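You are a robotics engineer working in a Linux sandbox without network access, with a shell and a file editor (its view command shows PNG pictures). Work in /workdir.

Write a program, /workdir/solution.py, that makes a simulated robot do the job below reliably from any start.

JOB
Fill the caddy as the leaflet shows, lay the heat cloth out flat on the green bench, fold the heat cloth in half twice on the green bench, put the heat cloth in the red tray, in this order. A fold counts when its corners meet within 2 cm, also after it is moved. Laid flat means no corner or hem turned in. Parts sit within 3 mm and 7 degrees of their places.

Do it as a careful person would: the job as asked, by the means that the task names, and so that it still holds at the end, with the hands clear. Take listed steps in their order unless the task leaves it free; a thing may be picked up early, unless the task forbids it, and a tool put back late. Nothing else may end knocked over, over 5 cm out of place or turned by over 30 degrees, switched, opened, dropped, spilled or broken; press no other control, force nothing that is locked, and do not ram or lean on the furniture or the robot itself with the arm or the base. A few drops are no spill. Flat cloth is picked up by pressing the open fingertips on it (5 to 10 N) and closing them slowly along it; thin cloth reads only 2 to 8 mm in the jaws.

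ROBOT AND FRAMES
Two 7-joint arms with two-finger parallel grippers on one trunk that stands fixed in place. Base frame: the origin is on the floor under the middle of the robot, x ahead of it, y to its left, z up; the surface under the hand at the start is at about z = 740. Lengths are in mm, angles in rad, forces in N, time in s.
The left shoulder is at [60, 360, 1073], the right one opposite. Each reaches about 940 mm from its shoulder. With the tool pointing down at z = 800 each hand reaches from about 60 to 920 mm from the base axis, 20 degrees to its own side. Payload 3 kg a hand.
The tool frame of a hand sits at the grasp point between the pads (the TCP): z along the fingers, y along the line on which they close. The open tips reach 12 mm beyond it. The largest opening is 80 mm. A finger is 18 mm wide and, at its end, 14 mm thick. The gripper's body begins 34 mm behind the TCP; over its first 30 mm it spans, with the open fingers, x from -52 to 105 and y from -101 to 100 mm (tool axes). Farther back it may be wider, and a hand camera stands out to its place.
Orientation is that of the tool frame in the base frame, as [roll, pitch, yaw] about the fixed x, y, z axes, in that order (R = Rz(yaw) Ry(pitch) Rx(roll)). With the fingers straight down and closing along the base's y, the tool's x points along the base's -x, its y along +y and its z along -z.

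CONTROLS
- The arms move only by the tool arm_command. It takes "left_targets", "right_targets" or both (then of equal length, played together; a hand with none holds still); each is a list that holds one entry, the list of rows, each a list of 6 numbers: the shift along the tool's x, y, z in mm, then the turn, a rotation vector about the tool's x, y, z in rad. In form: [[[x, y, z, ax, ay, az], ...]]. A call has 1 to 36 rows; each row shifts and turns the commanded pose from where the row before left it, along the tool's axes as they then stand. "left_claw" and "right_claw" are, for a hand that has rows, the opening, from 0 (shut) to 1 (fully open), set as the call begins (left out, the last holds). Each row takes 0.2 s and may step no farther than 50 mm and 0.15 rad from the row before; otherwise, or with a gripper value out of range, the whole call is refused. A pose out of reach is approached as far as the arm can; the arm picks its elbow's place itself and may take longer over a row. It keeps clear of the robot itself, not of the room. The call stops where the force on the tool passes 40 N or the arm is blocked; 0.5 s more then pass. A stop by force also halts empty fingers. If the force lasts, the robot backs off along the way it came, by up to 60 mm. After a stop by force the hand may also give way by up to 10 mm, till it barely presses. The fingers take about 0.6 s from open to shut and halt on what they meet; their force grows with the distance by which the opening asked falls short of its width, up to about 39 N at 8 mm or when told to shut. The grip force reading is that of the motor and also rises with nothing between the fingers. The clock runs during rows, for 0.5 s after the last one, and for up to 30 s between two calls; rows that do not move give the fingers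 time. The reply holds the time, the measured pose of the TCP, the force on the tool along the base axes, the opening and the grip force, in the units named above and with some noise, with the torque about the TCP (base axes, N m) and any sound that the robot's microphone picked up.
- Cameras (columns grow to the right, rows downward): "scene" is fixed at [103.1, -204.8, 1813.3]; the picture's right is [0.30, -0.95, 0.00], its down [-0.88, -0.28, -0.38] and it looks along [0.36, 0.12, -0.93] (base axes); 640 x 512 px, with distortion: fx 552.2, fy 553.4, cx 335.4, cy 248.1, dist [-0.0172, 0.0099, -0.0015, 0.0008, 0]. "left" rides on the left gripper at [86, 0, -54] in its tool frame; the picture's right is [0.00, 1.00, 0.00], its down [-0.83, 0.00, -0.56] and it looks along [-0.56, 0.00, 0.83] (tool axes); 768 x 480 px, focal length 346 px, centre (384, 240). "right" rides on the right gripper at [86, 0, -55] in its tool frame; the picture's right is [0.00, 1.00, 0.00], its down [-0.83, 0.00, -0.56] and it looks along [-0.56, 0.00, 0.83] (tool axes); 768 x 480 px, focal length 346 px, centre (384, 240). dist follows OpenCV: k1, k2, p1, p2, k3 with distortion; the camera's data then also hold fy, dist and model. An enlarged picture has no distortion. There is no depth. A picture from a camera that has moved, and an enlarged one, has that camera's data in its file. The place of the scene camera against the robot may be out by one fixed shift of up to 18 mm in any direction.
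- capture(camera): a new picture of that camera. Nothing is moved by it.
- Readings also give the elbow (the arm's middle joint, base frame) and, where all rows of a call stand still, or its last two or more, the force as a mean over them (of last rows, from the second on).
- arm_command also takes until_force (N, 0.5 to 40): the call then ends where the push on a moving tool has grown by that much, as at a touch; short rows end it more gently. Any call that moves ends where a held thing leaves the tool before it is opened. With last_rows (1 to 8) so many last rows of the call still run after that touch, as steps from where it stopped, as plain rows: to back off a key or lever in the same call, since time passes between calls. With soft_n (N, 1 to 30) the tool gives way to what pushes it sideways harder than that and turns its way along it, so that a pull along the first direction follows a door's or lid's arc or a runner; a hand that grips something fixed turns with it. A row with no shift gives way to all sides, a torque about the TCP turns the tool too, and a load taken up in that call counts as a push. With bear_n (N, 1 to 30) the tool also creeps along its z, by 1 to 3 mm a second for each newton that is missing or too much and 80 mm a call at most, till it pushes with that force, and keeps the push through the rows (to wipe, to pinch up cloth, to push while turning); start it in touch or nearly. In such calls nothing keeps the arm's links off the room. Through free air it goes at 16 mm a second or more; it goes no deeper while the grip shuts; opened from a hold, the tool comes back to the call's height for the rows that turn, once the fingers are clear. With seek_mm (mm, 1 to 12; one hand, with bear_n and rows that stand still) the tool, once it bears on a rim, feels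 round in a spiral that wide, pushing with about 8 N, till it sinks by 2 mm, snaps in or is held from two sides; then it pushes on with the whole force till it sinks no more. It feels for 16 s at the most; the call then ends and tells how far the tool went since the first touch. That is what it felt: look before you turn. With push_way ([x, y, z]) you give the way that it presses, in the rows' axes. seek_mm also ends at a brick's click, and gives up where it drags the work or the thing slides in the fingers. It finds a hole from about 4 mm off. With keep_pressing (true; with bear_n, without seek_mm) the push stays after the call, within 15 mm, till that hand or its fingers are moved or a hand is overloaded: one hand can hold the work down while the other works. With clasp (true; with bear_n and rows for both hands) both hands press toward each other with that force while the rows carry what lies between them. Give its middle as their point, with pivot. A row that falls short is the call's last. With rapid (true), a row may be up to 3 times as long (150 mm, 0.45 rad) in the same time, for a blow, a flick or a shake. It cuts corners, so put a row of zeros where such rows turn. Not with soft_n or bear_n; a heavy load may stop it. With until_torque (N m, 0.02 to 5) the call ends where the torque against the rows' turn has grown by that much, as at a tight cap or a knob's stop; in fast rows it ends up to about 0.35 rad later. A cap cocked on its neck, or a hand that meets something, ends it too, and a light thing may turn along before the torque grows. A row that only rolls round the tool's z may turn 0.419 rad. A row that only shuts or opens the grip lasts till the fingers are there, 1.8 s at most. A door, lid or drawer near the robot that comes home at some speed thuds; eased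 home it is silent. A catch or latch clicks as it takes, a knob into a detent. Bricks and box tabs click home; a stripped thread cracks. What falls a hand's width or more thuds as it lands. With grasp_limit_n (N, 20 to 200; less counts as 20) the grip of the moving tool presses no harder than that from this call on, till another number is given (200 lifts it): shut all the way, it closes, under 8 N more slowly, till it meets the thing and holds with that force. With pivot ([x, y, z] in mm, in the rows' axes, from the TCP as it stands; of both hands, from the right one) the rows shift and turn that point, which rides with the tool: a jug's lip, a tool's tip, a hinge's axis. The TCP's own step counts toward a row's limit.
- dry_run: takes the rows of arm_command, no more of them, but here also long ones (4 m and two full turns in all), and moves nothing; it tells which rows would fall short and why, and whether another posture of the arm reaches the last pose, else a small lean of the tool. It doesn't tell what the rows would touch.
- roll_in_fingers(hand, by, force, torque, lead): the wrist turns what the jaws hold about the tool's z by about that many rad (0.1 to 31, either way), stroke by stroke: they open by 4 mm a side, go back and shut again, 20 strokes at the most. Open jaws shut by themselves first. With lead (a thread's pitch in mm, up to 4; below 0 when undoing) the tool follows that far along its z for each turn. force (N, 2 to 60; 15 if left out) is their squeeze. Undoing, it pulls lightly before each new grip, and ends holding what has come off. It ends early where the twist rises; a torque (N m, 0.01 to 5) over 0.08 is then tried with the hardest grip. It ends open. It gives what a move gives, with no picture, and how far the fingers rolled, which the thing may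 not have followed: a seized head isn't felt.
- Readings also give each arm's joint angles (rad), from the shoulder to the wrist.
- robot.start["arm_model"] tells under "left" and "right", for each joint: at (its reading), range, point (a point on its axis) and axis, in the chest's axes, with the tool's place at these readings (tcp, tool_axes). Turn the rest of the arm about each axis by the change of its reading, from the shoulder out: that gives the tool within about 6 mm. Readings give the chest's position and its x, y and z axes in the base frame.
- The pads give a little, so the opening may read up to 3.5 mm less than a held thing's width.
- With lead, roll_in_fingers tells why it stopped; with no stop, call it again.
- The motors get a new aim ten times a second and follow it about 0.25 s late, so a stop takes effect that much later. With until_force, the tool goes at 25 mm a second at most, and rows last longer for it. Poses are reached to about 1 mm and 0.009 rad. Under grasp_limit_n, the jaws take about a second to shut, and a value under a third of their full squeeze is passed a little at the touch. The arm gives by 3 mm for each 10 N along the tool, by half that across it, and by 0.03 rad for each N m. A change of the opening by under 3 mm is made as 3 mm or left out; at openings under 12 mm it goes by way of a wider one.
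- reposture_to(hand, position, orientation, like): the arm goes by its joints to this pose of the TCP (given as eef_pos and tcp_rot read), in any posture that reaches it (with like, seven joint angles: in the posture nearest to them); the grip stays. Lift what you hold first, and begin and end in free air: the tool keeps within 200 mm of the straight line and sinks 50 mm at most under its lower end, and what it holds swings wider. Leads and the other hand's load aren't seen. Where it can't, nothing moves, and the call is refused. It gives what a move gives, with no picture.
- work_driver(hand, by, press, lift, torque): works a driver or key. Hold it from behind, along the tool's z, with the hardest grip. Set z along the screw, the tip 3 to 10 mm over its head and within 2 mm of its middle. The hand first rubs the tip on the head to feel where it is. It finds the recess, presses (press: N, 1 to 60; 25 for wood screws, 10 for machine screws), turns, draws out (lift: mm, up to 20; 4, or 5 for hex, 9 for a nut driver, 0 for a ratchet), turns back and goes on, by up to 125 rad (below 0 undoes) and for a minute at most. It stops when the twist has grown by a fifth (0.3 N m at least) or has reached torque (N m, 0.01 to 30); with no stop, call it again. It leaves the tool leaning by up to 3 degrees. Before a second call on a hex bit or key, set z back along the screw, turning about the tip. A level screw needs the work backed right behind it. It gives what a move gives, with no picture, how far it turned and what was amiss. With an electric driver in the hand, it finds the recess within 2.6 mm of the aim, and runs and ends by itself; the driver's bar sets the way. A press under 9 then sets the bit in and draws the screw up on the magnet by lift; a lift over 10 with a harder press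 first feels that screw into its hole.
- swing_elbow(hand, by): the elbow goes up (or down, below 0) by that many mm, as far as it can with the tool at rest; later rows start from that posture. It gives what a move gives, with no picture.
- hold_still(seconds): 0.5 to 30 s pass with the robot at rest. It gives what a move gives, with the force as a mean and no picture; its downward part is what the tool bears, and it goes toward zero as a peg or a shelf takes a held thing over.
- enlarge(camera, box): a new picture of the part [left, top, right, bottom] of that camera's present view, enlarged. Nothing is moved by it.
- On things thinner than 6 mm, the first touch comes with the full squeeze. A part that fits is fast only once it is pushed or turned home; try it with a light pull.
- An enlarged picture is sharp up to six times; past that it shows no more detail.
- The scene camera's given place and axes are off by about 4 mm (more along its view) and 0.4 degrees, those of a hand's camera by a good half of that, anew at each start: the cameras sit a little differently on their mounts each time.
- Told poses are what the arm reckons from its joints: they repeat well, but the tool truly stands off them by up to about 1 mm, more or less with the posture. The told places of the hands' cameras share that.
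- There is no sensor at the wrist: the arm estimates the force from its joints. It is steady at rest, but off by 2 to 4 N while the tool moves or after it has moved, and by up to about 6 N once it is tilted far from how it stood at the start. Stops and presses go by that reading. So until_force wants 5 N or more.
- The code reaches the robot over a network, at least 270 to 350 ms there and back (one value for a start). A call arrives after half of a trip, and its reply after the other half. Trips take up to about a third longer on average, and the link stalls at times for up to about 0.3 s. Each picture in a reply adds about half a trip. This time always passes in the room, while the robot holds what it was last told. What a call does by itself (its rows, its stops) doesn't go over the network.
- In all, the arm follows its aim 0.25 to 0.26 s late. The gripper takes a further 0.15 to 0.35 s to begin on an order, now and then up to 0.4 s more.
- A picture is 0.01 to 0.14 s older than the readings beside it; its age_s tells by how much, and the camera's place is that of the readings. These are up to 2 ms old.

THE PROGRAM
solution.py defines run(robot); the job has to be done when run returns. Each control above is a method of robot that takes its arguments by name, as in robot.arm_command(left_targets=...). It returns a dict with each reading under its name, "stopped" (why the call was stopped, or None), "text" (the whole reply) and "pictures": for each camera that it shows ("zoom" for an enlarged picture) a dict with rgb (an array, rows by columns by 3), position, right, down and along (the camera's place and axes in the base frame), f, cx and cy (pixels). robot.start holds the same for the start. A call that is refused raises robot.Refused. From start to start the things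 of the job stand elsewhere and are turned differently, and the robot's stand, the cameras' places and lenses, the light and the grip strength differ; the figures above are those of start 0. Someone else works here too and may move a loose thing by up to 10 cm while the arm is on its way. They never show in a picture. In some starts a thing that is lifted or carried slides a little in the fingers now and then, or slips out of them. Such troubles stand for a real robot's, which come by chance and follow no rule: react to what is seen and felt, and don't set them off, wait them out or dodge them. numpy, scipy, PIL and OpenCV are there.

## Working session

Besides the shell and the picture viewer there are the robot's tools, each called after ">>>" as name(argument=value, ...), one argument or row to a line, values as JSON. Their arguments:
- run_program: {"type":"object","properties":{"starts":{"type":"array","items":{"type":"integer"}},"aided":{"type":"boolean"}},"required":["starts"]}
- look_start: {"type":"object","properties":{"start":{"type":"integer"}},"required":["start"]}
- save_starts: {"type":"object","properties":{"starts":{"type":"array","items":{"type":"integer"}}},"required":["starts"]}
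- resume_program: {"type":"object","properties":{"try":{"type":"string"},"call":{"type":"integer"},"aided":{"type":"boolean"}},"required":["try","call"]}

Start 0 reads:
t: 0.0
left_eef_pos: [570.0, 207.4, 1042.6]
left_tcp_rot: [-3.141, 0.0, 3.142]
left_wrist_force: [0.0, 0.0, 0.0]
left_wrist_torque: [0.0, 0.0, 0.0]
left_gripper_width: 80.0
left_finger_force: 0.1
left_joint angles: [0.18, -0.016, 0.112, 2.164, 0.002, 0.991, 0.29]
left_elbow: [133.9, 337.1, 1390.0]
right_eef_pos: [495.1, -311.1, 991.2]
right_tcp_rot: [-3.141, 0.0, -3.14]
right_wrist_force: [0.0, 0.0, 0.0]
right_wrist_torque: [0.0, 0.0, 0.0]
right_gripper_width: 80.0
right_finger_force: 0.1
right_joint angles: [0.031, -0.218, 0.082, 2.538, 0.024, 0.822, 0.093]
right_elbow: [72.1, -352.8, 1399.1]
chest position: [-0.1, 0.1, 1073.2]
chest axes: [[1.0, 0.0004, 0.0], [-0.0004, 1.0, 0.0], [0.0, 0.0, 1.0]]
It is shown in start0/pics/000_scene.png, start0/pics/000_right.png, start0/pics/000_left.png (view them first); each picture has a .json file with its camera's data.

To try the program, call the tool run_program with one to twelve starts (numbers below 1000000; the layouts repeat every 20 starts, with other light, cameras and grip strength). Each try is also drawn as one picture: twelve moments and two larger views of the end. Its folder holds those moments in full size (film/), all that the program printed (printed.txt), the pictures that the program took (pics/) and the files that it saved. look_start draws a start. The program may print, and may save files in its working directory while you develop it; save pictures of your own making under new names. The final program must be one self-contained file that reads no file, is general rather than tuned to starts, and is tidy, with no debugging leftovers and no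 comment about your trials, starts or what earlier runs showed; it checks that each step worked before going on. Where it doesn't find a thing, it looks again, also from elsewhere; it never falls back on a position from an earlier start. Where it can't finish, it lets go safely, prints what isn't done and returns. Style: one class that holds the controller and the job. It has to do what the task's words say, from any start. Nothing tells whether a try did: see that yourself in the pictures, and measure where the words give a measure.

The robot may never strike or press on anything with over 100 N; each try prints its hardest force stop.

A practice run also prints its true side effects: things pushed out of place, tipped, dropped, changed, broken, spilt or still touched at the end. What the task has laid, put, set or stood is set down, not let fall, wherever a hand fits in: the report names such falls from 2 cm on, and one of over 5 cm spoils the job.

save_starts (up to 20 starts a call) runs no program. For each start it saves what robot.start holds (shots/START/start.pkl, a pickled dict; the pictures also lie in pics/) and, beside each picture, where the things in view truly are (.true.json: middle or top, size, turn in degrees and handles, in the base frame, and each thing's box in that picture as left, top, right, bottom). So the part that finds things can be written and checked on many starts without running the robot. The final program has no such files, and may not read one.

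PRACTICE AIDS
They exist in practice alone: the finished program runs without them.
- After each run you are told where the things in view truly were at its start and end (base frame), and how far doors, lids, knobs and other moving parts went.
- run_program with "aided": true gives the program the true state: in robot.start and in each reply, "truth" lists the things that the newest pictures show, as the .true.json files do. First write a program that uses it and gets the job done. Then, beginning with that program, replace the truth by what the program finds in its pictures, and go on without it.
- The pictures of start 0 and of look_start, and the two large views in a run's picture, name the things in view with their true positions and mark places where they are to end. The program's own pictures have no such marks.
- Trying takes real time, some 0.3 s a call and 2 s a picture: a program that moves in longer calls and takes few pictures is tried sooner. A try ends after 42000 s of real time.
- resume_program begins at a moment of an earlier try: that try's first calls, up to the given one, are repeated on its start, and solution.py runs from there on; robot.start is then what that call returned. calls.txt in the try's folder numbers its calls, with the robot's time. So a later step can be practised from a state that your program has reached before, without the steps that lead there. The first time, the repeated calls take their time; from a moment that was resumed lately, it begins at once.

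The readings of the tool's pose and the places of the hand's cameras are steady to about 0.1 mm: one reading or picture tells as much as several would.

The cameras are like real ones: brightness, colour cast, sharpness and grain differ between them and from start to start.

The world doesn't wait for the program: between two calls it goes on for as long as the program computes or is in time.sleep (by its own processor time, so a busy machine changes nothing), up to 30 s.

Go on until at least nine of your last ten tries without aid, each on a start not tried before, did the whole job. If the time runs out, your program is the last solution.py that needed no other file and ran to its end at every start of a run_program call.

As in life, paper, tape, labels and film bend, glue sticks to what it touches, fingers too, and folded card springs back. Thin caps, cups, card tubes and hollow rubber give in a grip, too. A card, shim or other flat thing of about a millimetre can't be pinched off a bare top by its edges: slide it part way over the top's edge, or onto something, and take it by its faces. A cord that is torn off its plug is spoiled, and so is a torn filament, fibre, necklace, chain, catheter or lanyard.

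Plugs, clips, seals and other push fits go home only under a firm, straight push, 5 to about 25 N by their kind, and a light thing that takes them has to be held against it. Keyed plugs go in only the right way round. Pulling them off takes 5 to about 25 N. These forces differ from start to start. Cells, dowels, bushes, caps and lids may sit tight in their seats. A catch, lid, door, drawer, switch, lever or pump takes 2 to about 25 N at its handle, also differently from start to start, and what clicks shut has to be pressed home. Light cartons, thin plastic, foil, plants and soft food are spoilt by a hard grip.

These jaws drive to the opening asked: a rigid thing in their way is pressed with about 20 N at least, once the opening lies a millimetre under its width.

```bash
cd /workdir; ls -laR . | head -50; cat start0/pics/*.json; nproc; free -g; python3 -c "import numpy, scipy, cv2, PIL; print(numpy.__version__, scipy.__version__, cv2.__version__, PIL.__version__)"; python3 --version
```

```text
.:
total 16
drwxr-xr-x  4 agent agent 4096 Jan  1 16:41 .
drwxr-xr-x 22 root  root  4096 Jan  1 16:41 ..
drwxr-xr-x  2 agent agent 4096 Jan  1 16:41 pics
drwxr-xr-x  3 agent agent 4096 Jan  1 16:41 start0

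./pics:
total 8
drwxr-xr-x 2 agent agent 4096 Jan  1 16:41 .
drwxr-xr-x 4 agent agent 4096 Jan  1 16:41 ..

./start0:
total 12
drwxr-xr-x 3 agent agent 4096 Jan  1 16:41 .
drwxr-xr-x 4 agent agent 4096 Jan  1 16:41 ..
drwxr-xr-x 2 agent agent 4096 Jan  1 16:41 pics

./start0/pics:
total 1468
drwxr-xr-x 2 agent agent   4096 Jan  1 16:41 .
drwxr-xr-x 3 agent agent   4096 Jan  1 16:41 ..
-rw-r--r-- 1 agent agent    193 Jan  1  1970 000_left.json
-rw-r--r-- 1 agent agent 547565 Jan  1  1970 000_left.png
-rw-r--r-- 1 agent agent    191 Jan  1  1970 000_right.json
-rw-r--r-- 1 agent agent 470605 Jan  1  1970 000_right.png
-rw-r--r-- 1 agent agent    275 Jan  1  1970 000_scene.json
-rw-r--r-- 1 agent agent 461511 Jan  1  1970 000_scene.png
{"position": [485.4, 206.9, 1097.5], "right": [0.0001, 1.0, -0.0004], "down": [0.8258, 0.0001, 0.5639], "along": [0.5639, -0.0004, -0.8258], "f": 346.1, "cx": 384.0, "cy": 240.0, "age_s": 0.05}{"position": [408.0, -310.9, 1045.3], "right": [-0.0007, 1.0, -0.0004], "down": [0.8265, 0.0008, 0.5629], "along": [0.5629, 0.0, -0.8265], "f": 346.1, "cx": 384.0, "cy": 240.0, "age_s": 0.04}{"position": [103.1, -204.8, 1813.3], "right": [0.3037, -0.9528, 0.0], "down": [-0.8818, -0.2811, -0.3787], "along": [0.3608, 0.115, -0.9255], "f": 552.2, "cx": 335.4, "cy": 248.1, "fy": 553.4, "dist": [-0.0172, 0.0099, -0.0015, 0.0008, 0], "model": "radial", "age_s": 0.067}2
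               total        used        free      shared  buff/cache   available
Mem:               3           0           3           0           0           3
Swap:              0           0           0
2.3.5 1.16.1 4.12.0 12.3.0
Python 3.13.15
```

View /workdir/start0/pics/000_scene.png

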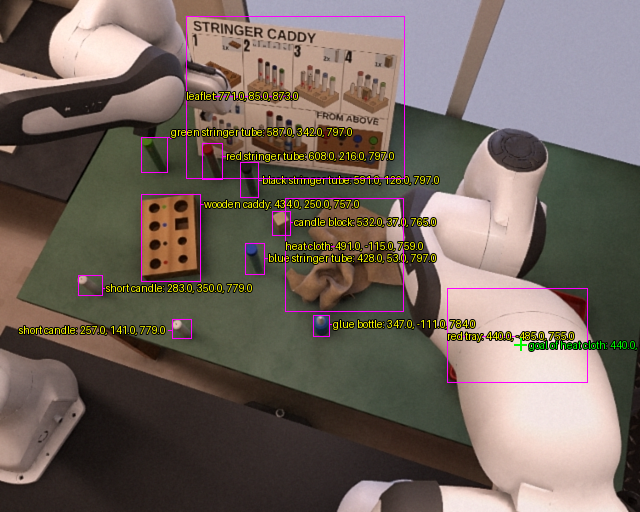

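View /workdir/start0/pics/000_right.png

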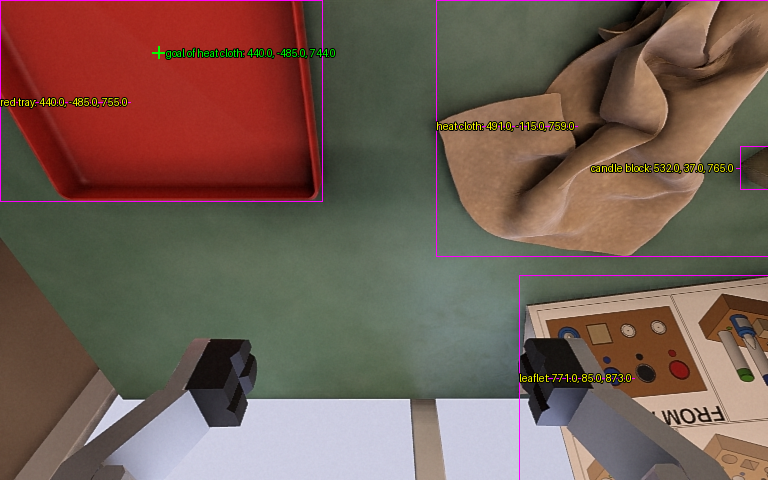

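View /workdir/start0/pics/000_left.png

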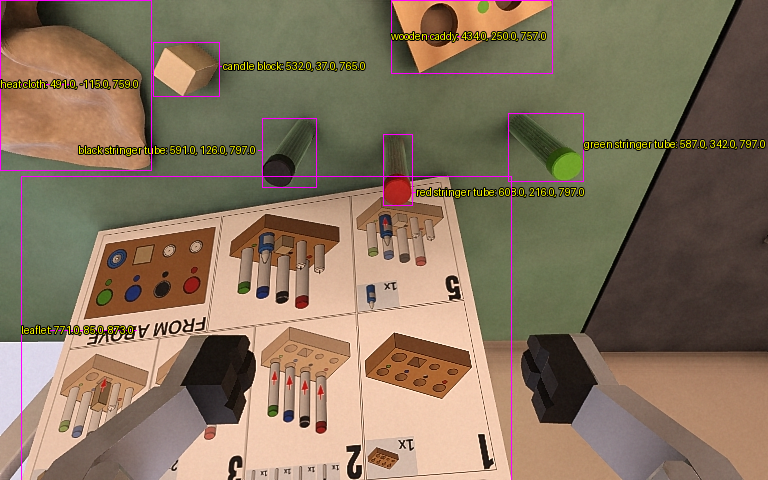

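>>> save_starts(
  starts=[0,1,2,3,4,5,6,7,8,9,10,11,12,13,14,15,16,17,18,19],
)

```text
shots/0: start.pkl, pics/000_scene.true.json, pics/000_right.true.json, pics/000_left.true.json
shots/1: start.pkl, pics/000_scene.true.json, pics/000_right.true.json, pics/000_left.true.json
shots/2: start.pkl, pics/000_scene.true.json, pics/000_right.true.json, pics/000_left.true.json
shots/3: start.pkl, pics/000_scene.true.json, pics/000_right.true.json, pics/000_left.true.json
shots/4: start.pkl, pics/000_scene.true.json, pics/000_right.true.json, pics/000_left.true.json
shots/5: start.pkl, pics/000_scene.true.json, pics/000_right.true.json, pics/000_left.true.json
shots/6: start.pkl, pics/000_scene.true.json, pics/000_right.true.json, pics/000_left.true.json
shots/7: start.pkl, pics/000_scene.true.json, pics/000_right.true.json, pics/000_left.true.json
shots/8: start.pkl, pics/000_scene.true.json, pics/000_right.true.json, pics/000_left.true.json
shots/9: start.pkl, pics/000_scene.true.json, pics/000_right.true.json, pics/000_left.true.json
shots/10: start.pkl, pics/000_scene.true.json, pics/000_right.true.json, pics/000_left.true.json
shots/11: start.pkl, pics/000_scene.true.json, pics/000_right.true.json, pics/000_left.true.json
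shots/12: start.pkl, pics/000_scene.true.json, pics/000_right.true.json, pics/000_left.true.json
shots/13: start.pkl, pics/000_scene.true.json, pics/000_right.true.json, pics/000_left.true.json
shots/14: start.pkl, pics/000_scene.true.json, pics/000_right.true.json, pics/000_left.true.json
shots/15: start.pkl, pics/000_scene.true.json, pics/000_right.true.json, pics/000_left.true.json
shots/16: start.pkl, pics/000_scene.true.json, pics/000_right.true.json, pics/000_left.true.json
shots/17: start.pkl, pics/000_scene.true.json, pics/000_right.true.json, pics/000_left.true.json
shots/18: start.pkl, pics/000_scene.true.json, pics/000_right.true.json, pics/000_left.true.json
shots/19: start.pkl, pics/000_scene.true.json, pics/000_right.true.json, pics/000_left.true.json
```

```bash
cd /workdir; ls -R shots/0; cat shots/0/pics/000_scene.true.json; echo; python3 -c "
import pickle
d=pickle.load(open('shots/0/start.pkl','rb'))
for k,v in d.items():
    if k=='pictures':
        for c,p in v.items(): print(c,{a:(b.shape if a=='rgb' else b) for a,b in p.items()})
    else: print(k,':',v)
"
mkdir -p v; python3 -c "
from PIL import Image
for g in range(5):
    im=Image.new('RGB',(1280,1024))
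    for i in range(4):
        im.paste(Image.open(f'shots/{g*4+i}/pics/000_scene.png'),((i%2)*640,(i//2)*512))
    im.save(f'v/m{g}.png')
"
```

```text
shots/0:
pics
start.pkl

shots/0/pics:
000_left.json
000_left.png
000_left.true.json
000_right.json
000_right.png
000_right.true.json
000_scene.json
000_scene.png
000_scene.true.json
{"time_s": 0.0, "things": [{"name": "wooden caddy", "centre": [434.0, 250.0, 757.0], "size": [170.0, 110.0, 34.0], "yaw": 25.0, "tilt": 0, "foot_top_z": [740.0, 774.0], "box": [141, 194, 200, 281]}, {"name": "green stringer tube", "centre": [587.0, 342.0, 797.0], "size": [22.0, 22.0, 114.0], "yaw": -82.0, "tilt": 0, "foot_top_z": [740.0, 854.0], "box": [141, 137, 167, 172]}, {"name": "red stringer tube", "centre": [608.0, 216.0, 797.0], "size": [22.0, 22.0, 114.0], "yaw": -75.0, "tilt": 0, "foot_top_z": [740.0, 854.0], "box": [202, 143, 222, 179]}, {"name": "blue stringer tube", "centre": [428.0, 53.0, 797.0], "size": [22.0, 22.0, 114.0], "yaw": -102.0, "tilt": 0, "foot_top_z": [740.0, 854.0], "box": [245, 243, 264, 274]}, {"name": "black stringer tube", "centre": [591.0, 126.0, 797.0], "size": [22.0, 22.0, 114.0], "yaw": -124.0, "tilt": 0, "foot_top_z": [740.0, 854.0], "box": [240, 162, 258, 197]}, {"name": "short candle", "centre": [283.0, 350.0, 779.0], "size": [18.0, 17.0, 78.0], "yaw": -97.0, "tilt": 0, "foot_top_z": [740.0, 818.0], "box": [78, 275, 102, 295]}, {"name": "short candle", "centre": [257.0, 141.0, 779.0], "size": [18.0, 17.0, 78.0], "yaw": -62.0, "tilt": 0, "foot_top_z": [740.0, 818.0], "box": [172, 319, 191, 338]}, {"name": "candle block", "centre": [532.0, 37.0, 765.0], "size": [26.0, 26.0, 50.0], "yaw": -132.0, "tilt": 0, "foot_top_z": [740.0, 790.0], "box": [272, 211, 290, 235]}, {"name": "glue bottle", "centre": [347.0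, -111.0, 784.0], "size": [28.0, 27.0, 88.0], "yaw": 85.0, "tilt": 0, "foot_top_z": [740.0, 828.0], "box": [313, 315, 329, 336]}, {"name": "heat cloth", "centre": [491.0, -115.0, 759.0], "corners": [[492.0, -268.0, 753.0], [583.0, -226.0, 749.0], [626.0, -43.0, 741.0], [406.0, -26.0, 744.0]], "top_z": 806.0, "own_corners": [[451.0, -11.0, 741.0], [424.0, -156.0, 753.0], [492.0, -268.0, 753.0], [606.0, -71.0, 741.0]], "lies_open": 0.37, "box": [285, 198, 403, 311]}, {"name": "green bench", "top": [570.0, -107.0, 740.0], "size": [1215.0, 690.0], "yaw": 90.0}, {"name": "kit tray", "top": [440.0, -485.0, 744.0], "size": [224.0, 224.0], "yaw": -90.0}, {"name": "red tray", "centre": [440.0, -485.0, 755.0], "size": [230.0, 230.0, 30.0], "yaw": -90.0, "tilt": 0, "foot_top_z": [740.0, 770.0], "box": [447, 288, 587, 382]}, {"name": "leaflet", "centre": [771.0, 85.0, 873.0], "size": [420.0, 193.0, 265.0], "yaw": -80.0, "tilt": 0, "foot_top_z": [740.0, 1005.0], "box": [186, 16, 404, 178]}]}
stopped : None
text : t: 0.0
left_eef_pos: [570.0, 207.4, 1042.6]
left_tcp_rot: [-3.141, 0.0, 3.142]
left_wrist_force: [0.0, 0.0, 0.0]
left_wrist_torque: [0.0, 0.0, 0.0]
left_gripper_width: 80.0
left_finger_force: 0.1
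left_joint angles: [0.18, -0.016, 0.112, 2.164, 0.002, 0.991, 0.29]
left_elbow: [133.9, 337.1, 1390.0]
right_eef_pos: [495.1, -311.1, 991.2]
right_tcp_rot: [-3.141, 0.0, -3.14]
right_wrist_force: [0.0, 0.0, 0.0]
right_wrist_torque: [0.0, 0.0, 0.0]
right_gripper_width: 80.0
right_finger_force: 0.1
right_joint angles: [0.031, -0.218, 0.082, 2.538, 0.024, 0.822, 0.093]
right_elbow: [72.1, -352.8, 1399.1]
chest position: [-0.1, 0.1, 1073.2]
chest axes: [[1.0, 0.0004, 0.0], [-0.0004, 1.0, 0.0], [0.0, 0.0, 1.0]]
t : 0.0
left_eef_pos : [570.0, 207.4, 1042.6]
left_tcp_rot : [-3.141, 0.0, 3.142]
left_wrist_force : [0.0, 0.0, 0.0]
left_wrist_torque : [0.0, 0.0, 0.0]
left_gripper_width : 80.0
left_finger_force : 0.1
left_joint angles : [0.18, -0.016, 0.112, 2.164, 0.002, 0.991, 0.29]
left_elbow : [133.9, 337.1, 1390.0]
right_eef_pos : [495.1, -311.1, 991.2]
right_tcp_rot : [-3.141, 0.0, -3.14]
right_wrist_force : [0.0, 0.0, 0.0]
right_wrist_torque : [0.0, 0.0, 0.0]
right_gripper_width : 80.0
right_finger_force : 0.1
right_joint angles : [0.031, -0.218, 0.082, 2.538, 0.024, 0.822, 0.093]
right_elbow : [72.1, -352.8, 1399.1]
chest position : [-0.1, 0.1, 1073.2]
chest axes : [[1.0, 0.0004, 0.0], [-0.0004, 1.0, 0.0], [0.0, 0.0, 1.0]]
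scene {'position': array([ 103.1, -204.8, 1813.3]), 'right': array([ 0.3037, -0.9528,  0.    ]), 'down': array([-0.8818, -0.2811, -0.3787]), 'along': array([ 0.3608,  0.115 , -0.9255]), 'f': 552.2, 'cx': 335.4, 'cy': 248.1, 'fy': 553.4, 'dist': array([-0.0172,  0.0099, -0.0015,  0.0008,  0.    ]), 'model': 'radial', 'age_s': 0.067, 'rgb': (512, 640, 3)}
right {'position': array([ 408. , -310.9, 1045.3]), 'right': array([-7.e-04,  1.e+00, -4.e-04]), 'down': array([8.265e-01, 8.000e-04, 5.629e-01]), 'along': array([ 0.5629,  0.    , -0.8265]), 'f': 346.1, 'cx': 384.0, 'cy': 240.0, 'age_s': 0.04, 'rgb': (480, 768, 3)}
left {'position': array([ 485.4,  206.9, 1097.5]), 'right': array([ 1.e-04,  1.e+00, -4.e-04]), 'down': array([8.258e-01, 1.000e-04, 5.639e-01]), 'along': array([ 5.639e-01, -4.000e-04, -8.258e-01]), 'f': 346.1, 'cx': 384.0, 'cy': 240.0, 'age_s': 0.05, 'rgb': (480, 768, 3)}
arm_model : {'left': {'at': [0.17959, -0.01484, 0.11135, 2.16421, 0.00157, 0.99135, 0.29025], 'range': [[-2.86234, 2.86234], [-1.72788, 1.72788], [-2.86234, 2.86234], [0.10472, 3.03687], [-2.86234, 2.86234], [-0.57596, 3.12414], [-3.64774, 2.07694]], 'point': [[60.0, 360.0, 0.0], [60.0, 360.0, 0.0], [55.4, 360.8, 316.0], [134.4, 337.2, 317.2], [485.7, 232.2, 176.2], [485.7, 232.2, 176.2], [570.1, 207.1, 69.3]], 'axis': [[0.0, 0.0, -1.0], [0.1786, 0.9839, 0.0], [0.0147, -0.0027, -0.9999], [0.2868, 0.958, 0.0017], [-0.8023, 0.2393, 0.5469], [0.286, 0.9582, 0.0003], [-0.0009, -0.0001, 1.0]], 'slides': [False, False, False, False, False, False, False], 'tcp': [570.2, 207.1, -30.7], 'tool_axes': [[-1.0, -0.0002, -0.0009], [-0.0002, 1.0, 0.0001], [0.0009, 0.0001, -1.0]]}, 'right': {'at': [0.03072, -0.21817, 0.08116, 2.53788, 0.02374, 0.82153, 0.09285], 'range': [[-2.86234, 2.86234], [-1.72788, 1.72788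], [-2.86234, 2.86234], [0.10472, 3.03687], [-2.86234, 2.86234], [-0.57596, 3.12414], [-3.64774, 2.07694]], 'point': [[60.0, -360.0, 0.0], [60.0, -360.0, 0.0], [-8.4, -362.1, 308.5], [71.7, -352.9, 326.3], [407.3, -319.4, 125.1], [407.3, -319.4, 125.1], [494.9, -311.2, 18.1]], 'axis': [[0.0, 0.0, 1.0], [-0.0307, 0.9995, 0.0], [-0.2163, -0.0066, 0.9763], [-0.1097, 0.9938, -0.0176], [0.7289, 0.0684, -0.6812], [-0.0936, 0.9956, -0.0001], [-0.0002, -0.0001, -1.0]], 'slides': [False, False, False, False, False, False, False], 'tcp': [494.9, -311.2, -81.9], 'tool_axes': [[-1.0, -0.0009, 0.0002], [-0.0009, 1.0, -0.0001], [-0.0002, -0.0001, -1.0]]}}
```

View /workdir/v/m0.png

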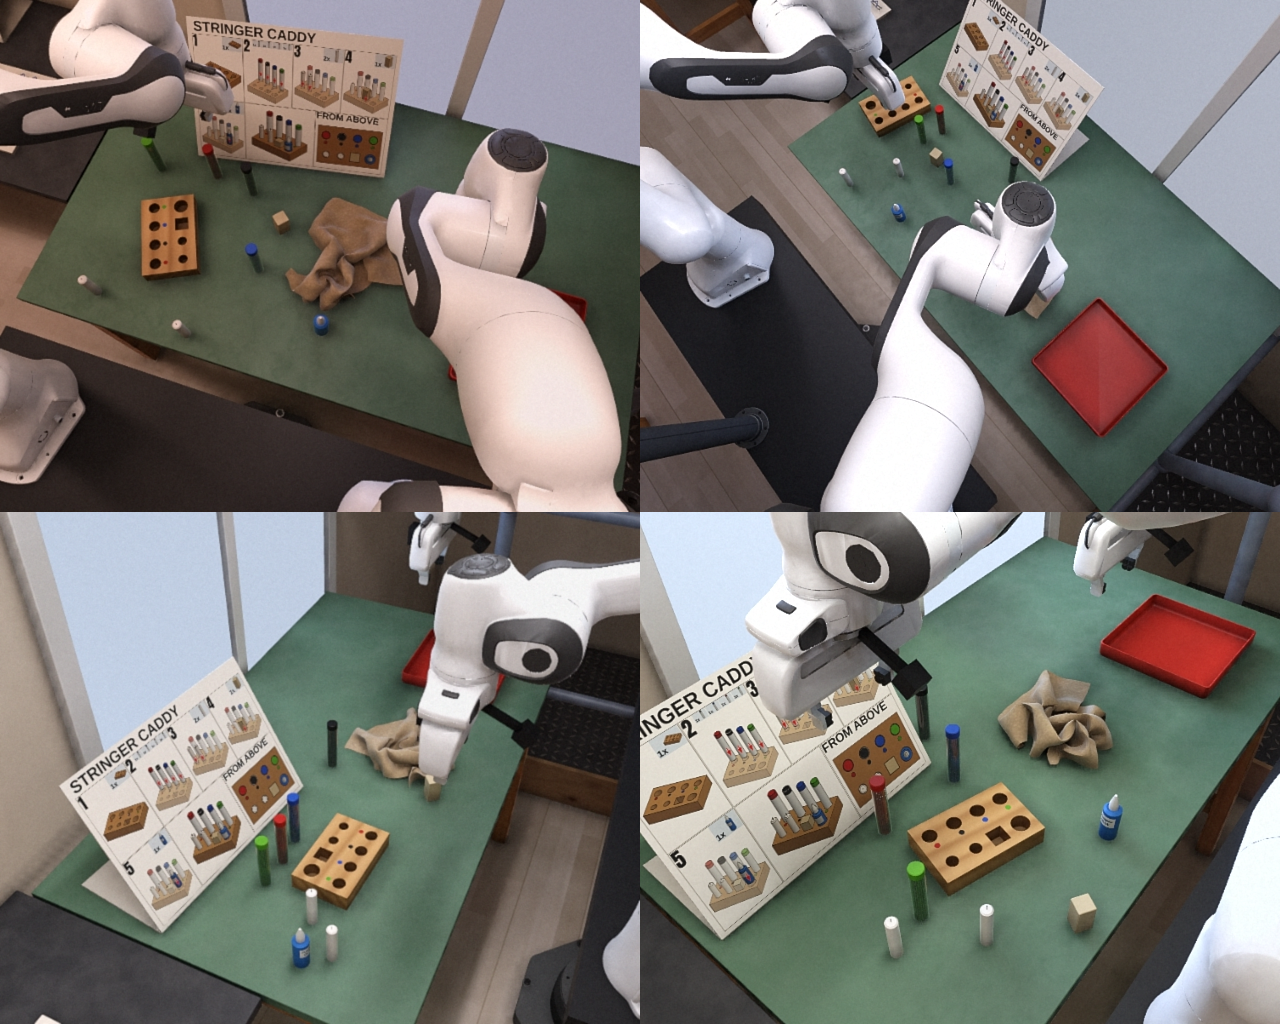

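View /workdir/v/m1.png

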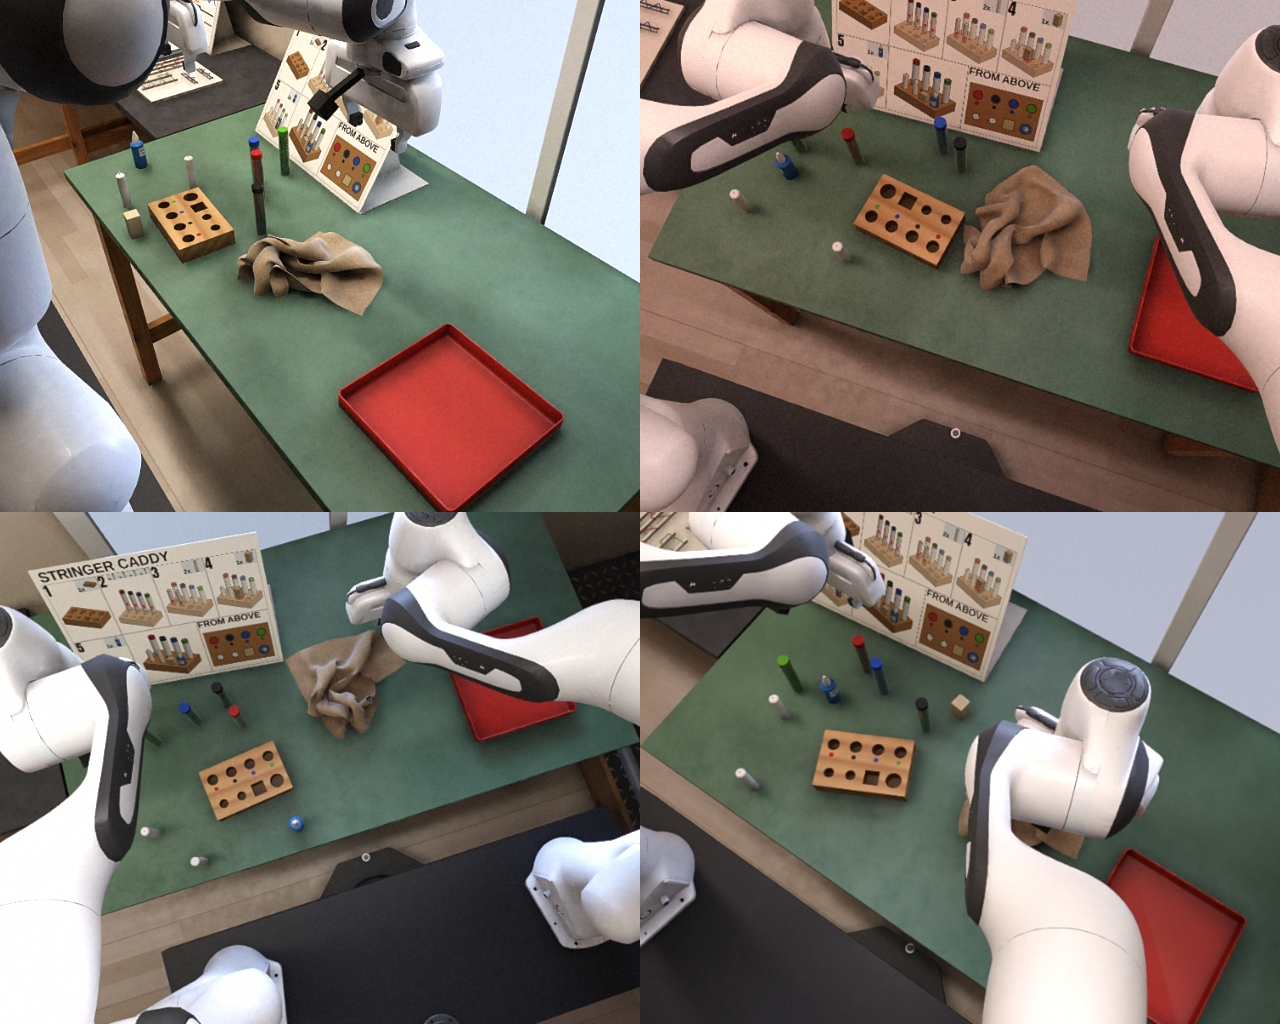

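View /workdir/v/m2.png

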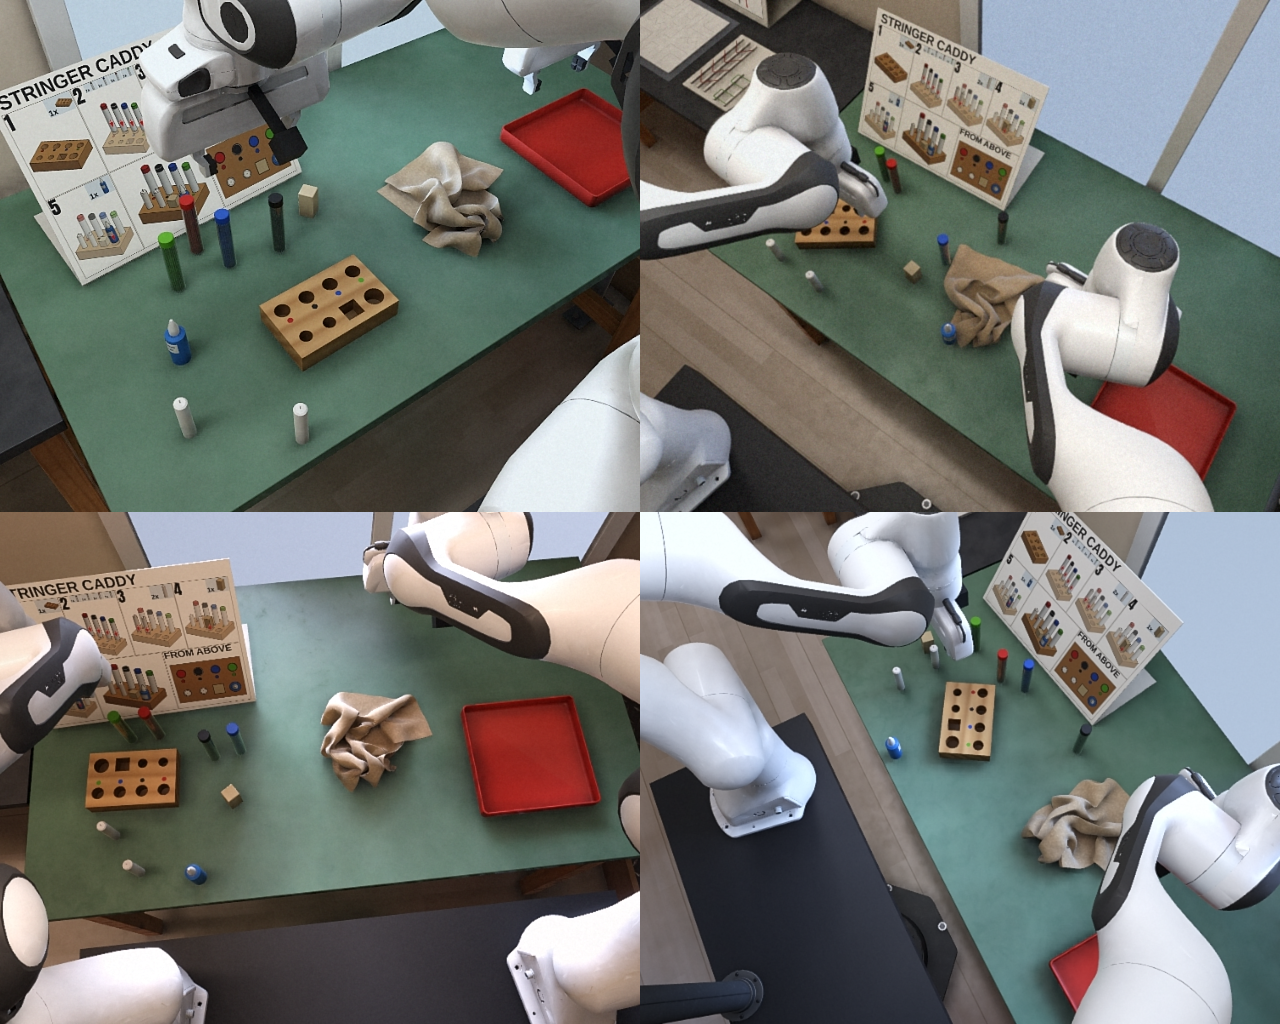

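View /workdir/v/m3.png

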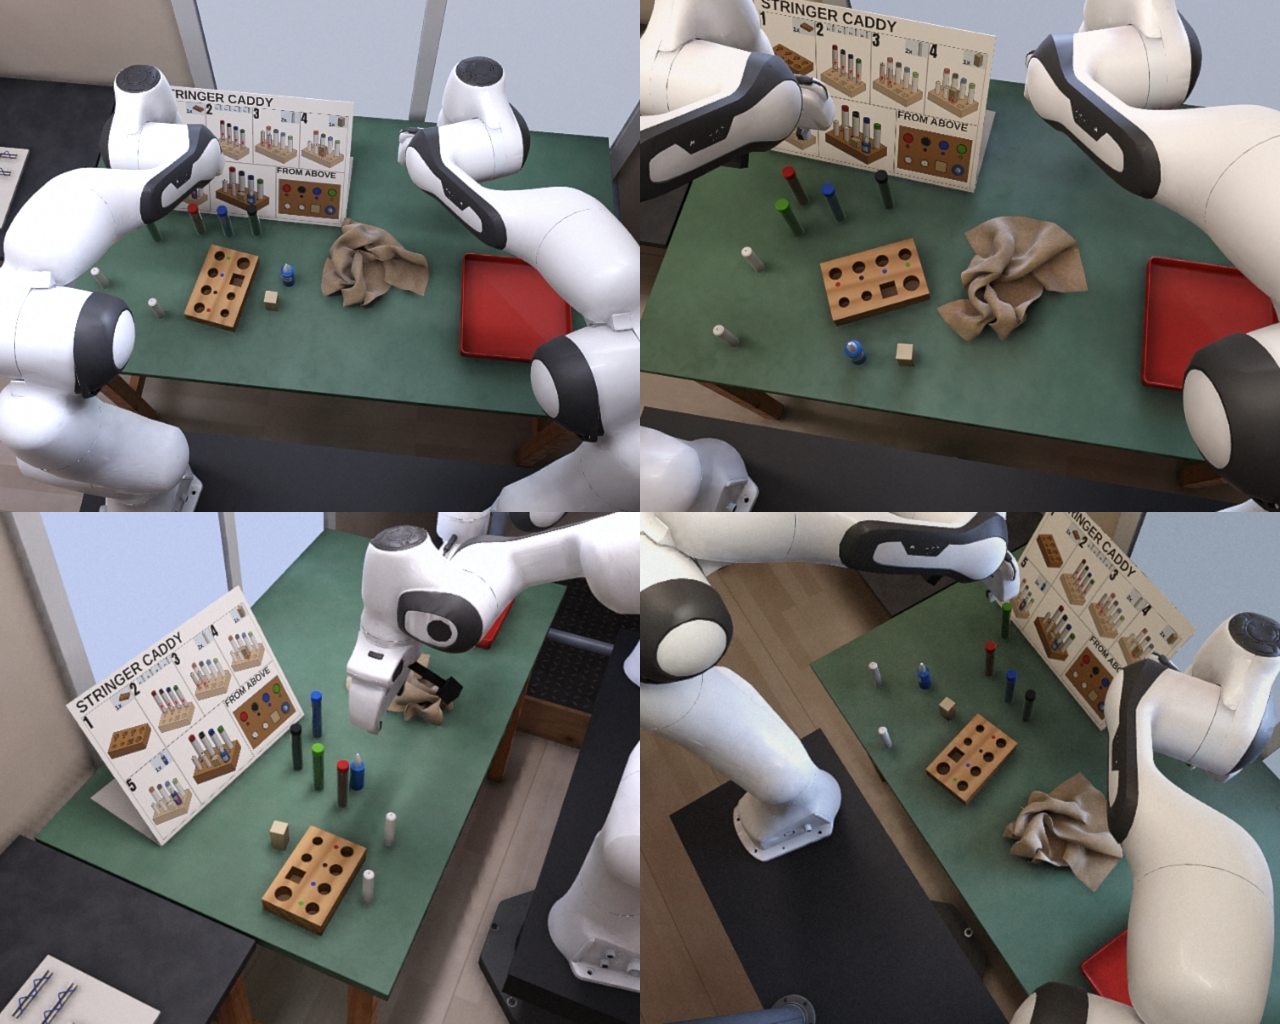

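```bash
cd /workdir; python3 -c "
import json,pickle,numpy as np
for s in range(20):
    T={}
    for c in ['scene','left','right']:
        for t in json.load(open(f'shots/{s}/pics/000_{c}.true.json'))['things']:
            T[(t['name'],tuple(t.get('centre',t.get('top'))))]=t
    d=pickle.load(open(f'shots/{s}/start.pkl','rb'))
    o=[]
    for (n,c),t in T.items():
        n2=''.join(w[:2] for w in n.split())
        if n in('wooden caddy','red tray','leaflet','green bench'): o.append(f'{n2}{tuple(int(x) for x in c)}y{int(t[\"yaw\"])}'+(str(t['size']) if n=='green bench' else ''))
        elif n=='kit tray': pass
        else: o.append(f'{n2}{tuple(int(x) for x in c[:2])}')
    print(s,' '.join(o).replace(', ',','),'cam',d['pictures']['scene']['position'].round(),'L',d['left_eef_pos'],'R',d['right_eef_pos'])
"
```

```text
0 woca(434,250,757)y25 grsttu(587,342) resttu(608,216) blsttu(428,53) blsttu(591,126) shca(283,350) shca(257,141) cabl(532,37) glbo(347,-111) hecl(491,-115) grbe(570,-107,740)y90[1215.0,690.0] retr(440,-485,755)y-90 le(771,85,873)y-80 cam [ 103. -205. 1813.] L [570.0, 207.4, 1042.6] R [495.1, -311.1, 991.2]
1 woca(623,441,757)y170 grsttu(615,309) resttu(674,297) blsttu(591,164) blsttu(718,58) shca(504,272) shca(383,342) cabl(603,235) glbo(425,175) hecl(546,-107) grbe(670,-57,740)y90[1215.0,690.0] retr(540,-435,755)y-90 le(867,214,873)y-89 cam [ 284. -294. 1859.] L [511.2, 285.6, 1094.7] R [489.8, -158.5, 1037.2]
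2 woca(596,367,757)y86 grsttu(702,461) resttu(698,403) blsttu(702,346) blsttu(728,124) shca(531,549) shca(591,499) cabl(506,127) glbo(572,576) hecl(589,22) grbe(720,43,740)y90[1215.0,690.0] retr(590,-335,755)y-90 cam [ 259. 1117. 1720.] L [419.8, 384.1, 1087.9] R [633.9, -156.3, 1085.5]
3 woca(455,296,757)y-107 grsttu(437,440) resttu(579,364) blsttu(564,216) blsttu(669,171) shca(345,414) shca(426,501) cabl(261,315) glbo(310,159) hecl(496,13) grbe(570,43,740)y90[1215.0,690.0] le(713,423,873)y-91 retr(440,-335,755)y-90 cam [  89.  769. 1524.] L [533.1, 413.8, 1068.2] R [479.1, -76.5, 1011.8]
4 woca(451,182,757)y85 grsttu(710,236) resttu(616,190) blsttu(639,237) blsttu(556,89) shca(382,335) shca(522,311) cabl(358,236) glbo(470,465) hecl(550,-50) grbe(670,-57,740)y90[1215.0,690.0] le(847,226,873)y-92 retr(540,-435,755)y-90 cam [  79. -756. 1498.] L [512.7, 263.2, 1054.9] R [606.5, -177.2, 1070.1]
5 woca(531,165,757)y81 grsttu(609,420) resttu(620,305) blsttu(691,158) blsttu(665,112) shca(464,464) shca(431,255) cabl(650,478) glbo(556,418) hecl(563,-28) grbe(670,-7,740)y90[1215.0,690.0] le(833,195,873)y-88 retr(540,-385,755)y-90 cam [ 192.  -87. 1846.] L [582.3, 297.8, 1038.7] R [618.9, -243.4, 1061.8]
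6 woca(446,227,757)y-84 grsttu(590,392) resttu(572,202) blsttu(609,295) blsttu(630,222) shca(398,441) shca(311,361) cabl(589,520) glbo(323,151) hecl(581,-35) grbe(620,-7,740)y90[1215.0,690.0] le(806,272,873)y-97 retr(490,-385,755)y-90 cam [ 217.   97. 1889.] L [562.9, 383.0, 1086.0] R [595.1, -141.9, 1031.0]
7 woca(425,160,757)y-64 grsttu(485,374) resttu(594,285) blsttu(574,229) blsttu(554,113) shca(424,359) shca(279,314) cabl(618,75) glbo(508,303) hecl(498,-114) grbe(570,-57,740)y90[1215.0,690.0] le(774,292,873)y-85 retr(440,-435,755)y-90 cam [ 186. -258. 1863.] L [566.3, 271.7, 1056.1] R [513.3, -196.1, 1022.8]
8 woca(492,326,757)y-89 grsttu(668,486) resttu(720,428) blsttu(665,399) blsttu(650,316) shca(440,580) shca(352,464) cabl(693,231) glbo(551,538) hecl(561,25) grbe(670,93,740)y90[1215.0,690.0] retr(540,-285,755)y-90 le(862,405,873)y-86 cam [  -2.  660. 1540.] L [528.0, 411.7, 1075.5] R [482.9, -45.6, 1027.9]
9 woca(580,441,757)y126 grsttu(741,432) resttu(730,391) blsttu(643,191) blsttu(755,119) shca(448,495) shca(440,378) cabl(577,227) glbo(508,84) hecl(610,59) grbe(720,43,740)y90[1215.0,690.0] retr(590,-335,755)y-90 le(911,369,873)y-88 cam [ 260. -142. 1827.] L [533.2, 311.5, 1055.6] R [593.4, -152.0, 1008.1]
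10 woca(469,394,757)y88 grsttu(564,405) resttu(566,348) blsttu(515,185) blsttu(507,238) shca(290,386) shca(366,433) cabl(412,204) glbo(269,276) hecl(508,-64) grbe(570,-7,740)y90[1215.0,690.0] le(708,362,873)y-87 retr(440,-385,755)y-90 cam [  51.   51. 1847.] L [536.6, 439.6, 1004.5] R [618.5, -160.0, 1066.4]
11 woca(476,293,757)y-123 grsttu(583,456) resttu(595,357) blsttu(632,309) blsttu(658,125) shca(480,460) shca(384,448) cabl(486,511) glbo(303,305) hecl(565,-33) grbe(620,43,740)y90[1215.0,690.0] retr(490,-335,755)y-90 le(787,378,873)y-83 cam [ 252. -158. 1848.] L [453.0, 351.3, 1053.1] R [646.8, -173.1, 997.7]
12 woca(473,296,757)y-10 grsttu(582,468) resttu(610,372) blsttu(611,309) blsttu(621,246) shca(458,558) shca(402,422) cabl(449,185) glbo(509,158) hecl(556,-5) grbe(620,43,740)y90[1215.0,690.0] le(751,257,873)y-91 retr(490,-335,755)y-90 cam [ -92.  -10. 2154.] L [588.4, 369.2, 1019.8] R [613.4, -147.5, 1069.9]
13 woca(434,157,757)y-64 grsttu(513,323) resttu(577,330) blsttu(555,253) blsttu(595,168) shca(292,378) shca(433,373) cabl(311,76) glbo(300,159) hecl(472,-73) grbe(570,-57,740)y90[1215.0,690.0] le(757,215,873)y-94 cam [  64.  -66. 1815.] L [538.4, 290.6, 1051.7] R [630.7, -160.5, 1051.6]
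14 woca(509,473,757)y88 grsttu(600,277) resttu(542,294) blsttu(666,150) blsttu(661,247) shca(417,464) shca(429,338) cabl(605,425) glbo(537,239) hecl(547,-53) grbe(670,-7,740)y90[1215.0,690.0] retr(540,-385,755)y-90 le(850,299,873)y-101 cam [ 203. 1049. 1762.] L [461.2, 312.2, 1041.6] R [480.6, -66.7, 1025.3]
15 woca(396,235,757)y-165 grsttu(642,458) resttu(553,395) blsttu(550,313) blsttu(554,252) shca(328,518) shca(266,372) cabl(417,360) glbo(415,455) hecl(448,10) grbe(570,43,740)y90[1215.0,690.0] le(773,340,873)y-91 cam [ 144. -128. 1844.] L [536.0, 421.5, 1055.7] R [612.2, -16.3, 1054.5]
16 woca(520,327,757)y-82 grsttu(617,415) resttu(622,293) blsttu(617,201) blsttu(615,124) shca(412,465) shca(356,261) cabl(559,172) glbo(445,543) hecl(537,-25) grbe(670,-7,740)y90[1215.0,690.0] le(829,302,873)y-99 cam [  18. 1173. 1468.] L [519.8, 276.5, 990.2] R [404.3, -66.2, 1094.4]
17 woca(512,123,757)y175 grsttu(654,380) resttu(596,215) blsttu(625,321) blsttu(775,93) shca(499,435) shca(500,377) cabl(413,454) glbo(628,451) hecl(622,-56) grbe(670,-7,740)y90[1215.0,690.0] le(835,365,873)y-97 retr(540,-385,755)y-90 cam [ 112.  750. 1477.] L [600.1, 349.6, 1082.3] R [503.7, -136.6, 1010.5]
18 woca(499,246,757)y-61 grsttu(542,391) resttu(613,413) blsttu(666,189) blsttu(646,279) shca(448,481) shca(405,381) cabl(335,321) glbo(351,153) hecl(537,56) grbe(620,43,740)y90[1215.0,690.0] le(811,289,873)y-91 retr(490,-335,755)y-90 cam [ 215. -156. 1820.] L [511.4, 298.6, 1073.3] R [663.7, -131.2, 1042.3]
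19 woca(578,426,757)y76 grsttu(776,330) resttu(631,206) blsttu(681,282) blsttu(722,161) shca(415,391) shca(462,390) cabl(571,244) glbo(776,179) hecl(570,-36) grbe(720,-7,740)y90[1215.0,690.0] retr(590,-385,755)y-90 cam [ 134. -685. 1463.] L [482.3, 312.7, 1001.9] R [667.7, -164.3, 1069.1]
```

```bash
cd /workdir; cat > solution.py <<'EOF'
import time, os, sys
import numpy as np
from scipy.spatial.transform import Rotation as Rot

def run(robot):
    print(os.getcwd(), [m for m in dir(robot) if not m.startswith('_')])
    r = robot.start
    print(r.get('truth'))
    def pose(r,h): return np.array(r[h+'_eef_pos']), Rot.from_euler('xyz', r[h+'_tcp_rot'])
    def rows(p0,R0,p1,R1,step=45,ang=0.14):
        rv=(R0.inv()*R1).as_rotvec()
        n=int(max(1,np.ceil(np.linalg.norm(p1-p0)/step),np.ceil(np.linalg.norm(rv)/ang)))
        out=[];R=R0
        for i in range(n):
            out.append(list(map(float,R.inv().apply((p1-p0)/n)))+list(map(float,rv/n)))
            R=R*Rot.from_rotvec(rv/n)
        return out
    def go(h,p,R,**k):
        nonlocal r
        t=time.time()
        p0,R0=pose(r,h)
        r=robot.arm_command(**{h+'_targets':[rows(p0,R0,np.array(p,float),R)]},**k)
        print('go',h,p,'wall',round(time.time()-t,2),list(r['pictures']) if 'pictures' in r else None)
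        print(r['text'])
    D=Rot.from_euler('xyz',[np.pi,0,np.pi])
    def cap(c):
        t=time.time(); q=robot.capture(camera=c); print('cap',c,time.time()-t, q.keys(), q['text'])
    go('right',[400,-550,1100],D)
    go('left',[400,450,1100],D)
    t=time.time()
    q=robot.enlarge(camera='scene',box=[180,10,410,185]); print(time.time()-t,{k:(v.shape if k=='rgb' else v) for k,v in q['pictures']['zoom'].items()})
    cap('scene')
    go('left',[480,150,1050],D*Rot.from_rotvec([0,-0.3,0]))
    cap('left')
    go('left',[480,250,950],D*Rot.from_rotvec([0,0.6,0]))
    cap('left')
    q=robot.enlarge(camera='left',box=[200,100,560,380]); print({k:(v.shape if k=='rgb' else v) for k,v in q['pictures']['zoom'].items()})
    print(robot.dry_run(left_targets=[[[0,-600,0,0,0,0]]])['text'])
EOF
```

```text
(no output)
```

>>> run_program(
  starts=[0],
  aided=true,
)

```text
start 0: the program ran to its end; ended at 12 s after 10 calls; force stops 0; side effects: none; picture: runs/002_start0/film.png
truly, at the start (base frame, mm): wooden caddy middle [434.0, 250.0, 757.0], turned 25.0 degrees; green stringer tube middle [587.0, 342.0, 797.0], turned -82.0 degrees; red stringer tube middle [608.0, 216.0, 797.0], turned -75.0 degrees; blue stringer tube middle [428.0, 53.0, 797.0], turned -102.0 degrees; black stringer tube middle [591.0, 126.0, 797.0], turned -124.0 degrees; short candle middle [283.0, 350.0, 779.0], turned -97.0 degrees; short candle middle [257.0, 141.0, 779.0], turned -62.0 degrees; candle block middle [532.0, 37.0, 765.0], turned -132.0 degrees; glue bottle middle [347.0, -111.0, 784.0], turned 85.0 degrees; heat cloth middle [491.0, -115.0, 759.0], its own corners [[451.0, -11.0, 741.0], [424.0, -156.0, 753.0], [492.0, -268.0, 753.0], [606.0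, -71.0, 741.0]], 37% lying open; green bench top [570.0, -107.0, 740.0], turned 90.0 degrees; kit tray top [440.0, -485.0, 744.0], turned -90.0 degrees; red tray middle [440.0, -485.0, 755.0], turned -90.0 degrees; leaflet middle [771.0, 85.0, 873.0], turned -80.0 degrees
truly, at the end (base frame, mm): wooden caddy middle [434.0, 250.0, 757.0], turned 25.0 degrees; green stringer tube middle [587.0, 342.0, 797.0], turned -82.0 degrees; red stringer tube middle [608.0, 216.0, 797.0], turned -75.0 degrees; blue stringer tube middle [428.0, 53.0, 797.0], turned -102.0 degrees; black stringer tube middle [591.0, 126.0, 797.0], turned -124.0 degrees; short candle middle [283.0, 350.0, 779.0], turned -97.0 degrees; short candle middle [257.0, 141.0, 779.0], turned -62.0 degrees; candle block middle [532.0, 37.0, 765.0], turned -132.0 degrees; glue bottle middle [347.0, -111.0, 784.0], turned 85.0 degrees; heat cloth middle [491.0, -115.0, 759.0], its own corners [[451.0, -11.0, 741.0], [424.0, -156.0, 753.0], [492.0, -268.0, 753.0], [606.0, -71.0, 741.0]], 37% lying open; green bench top [570.0, -107.0, 740.0], turned 90.0 degrees; kit tray top [440.0, -485.0, 744.0], turned -90.0 degrees; leaflet middle [771.0, 85.0, 873.0], turned -80.0 degrees; red tray middle [440.0, -485.0, 755.0], turned -90.0 degrees
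 -0.3787]), 'along': array([ 0.3608,  0.115 , -0.9255]), 'f': 1532.6, 'cx': 432.9, 'cy': 673.7, 'age_s': 0.089, 'rgb': (512, 640, 3)}
cap scene 0.9285092353820801 dict_keys(['stopped', 'text', 'taken', 'truth', 'pictures']) taken
go left [480, 150, 1050] wall 1.53 []
t: 7.6
left_eef_pos: [479.3, 149.2, 1050.0]
left_tcp_rot: [3.138, 0.297, 3.14]
left_wrist_force: [-0.3, 1.3, 1.3]
left_wrist_torque: [-0.25, -0.11, -0.08]
left_gripper_width: 80.0
left_finger_force: 0.1
left_joint angles: [0.136, -0.344, 0.358, 2.559, -0.037, 0.646, 0.517]
left_elbow: [23.0, 336.0, 1397.1]
right_eef_pos: [399.4, -550.0, 1099.8]
right_tcp_rot: [-3.141, 0.0, -3.14]
right_wrist_force: [0.0, 0.8, 0.4]
right_wrist_torque: [-0.18, -0.04, 0.22]
right_gripper_width: 80.0
right_finger_force: 0.1
right_joint angles: [-0.215, -0.531, -0.264, 2.503, -0.145, 1.159, -0.386]
right_elbow: [-34.1, -361.0, 1386.0]
left joints allow a turn about the tool's z of: [4.887, -2.269]
chest position: [-0.3, 0.2, 1073.2]
chest axes: [[1.0, -0.0001, 0.0002], [0.0001, 1.0, -0.0001], [-0.0002, 0.0001, 1.0]]
cap left 0.7446980476379395 dict_keys(['stopped', 'text', 'taken', 'truth', 'pictures']) taken
go left [480, 250, 950] wall 1.51 []
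t: 10.6
left_eef_pos: [480.7, 251.1, 949.3]
left_tcp_rot: [-3.14, -0.599, 3.14]
left_wrist_force: [-1.6, 0.1, -0.8]
left_wrist_torque: [-0.11, -0.39, 0.1]
left_gripper_width: 80.0
left_finger_force: 0.1
left_joint angles: [0.056, 0.18, 0.152, 2.14, 0.094, 1.414, 0.168]
left_elbow: [196.2, 339.9, 1369.3]
right_eef_pos: [399.8, -550.1, 1099.6]
right_tcp_rot: [-3.141, 0.0, -3.14]
right_wrist_force: [-0.2, 0.9, 0.3]
right_wrist_torque: [-0.14, -0.1, 0.13]
right_gripper_width: 80.0
right_finger_force: 0.1
right_joint angles: [-0.215, -0.531, -0.264, 2.503, -0.145, 1.159, -0.386]
right_elbow: [-34.1, -361.0, 1386.0]
left joints allow a turn about the tool's z of: [3.84, -1.92]
chest position: [0.2, 0.2, 1073.2]
chest axes: [[1.0, 0.0, -0.0002], [0.0, 1.0, -0.0001], [0.0002, 0.0001, 1.0]]
cap left 0.8838503360748291 dict_keys(['stopped', 'text', 'taken', 'truth', 'pictures']) taken
{'position': array([ 441.5,  250.5, 1043.6]), 'right': array([ 0.0018,  1.    , -0.0021]), 'down': array([ 1.0e+00, -1.8e-03,  6.0e-04]), 'along': array([ 5.0e-04, -2.1e-03, -1.0e+00]), 'f': 593.3, 'cx': 390.9, 'cy': 240.0, 'age_s': 0.05, 'rgb': (480, 768, 3)}
left hand would fall short: row 1 (row 1: the arm is stretched; short by 121.0 mm and 0.0 rad; no clear posture reaches the last pose from here)
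```

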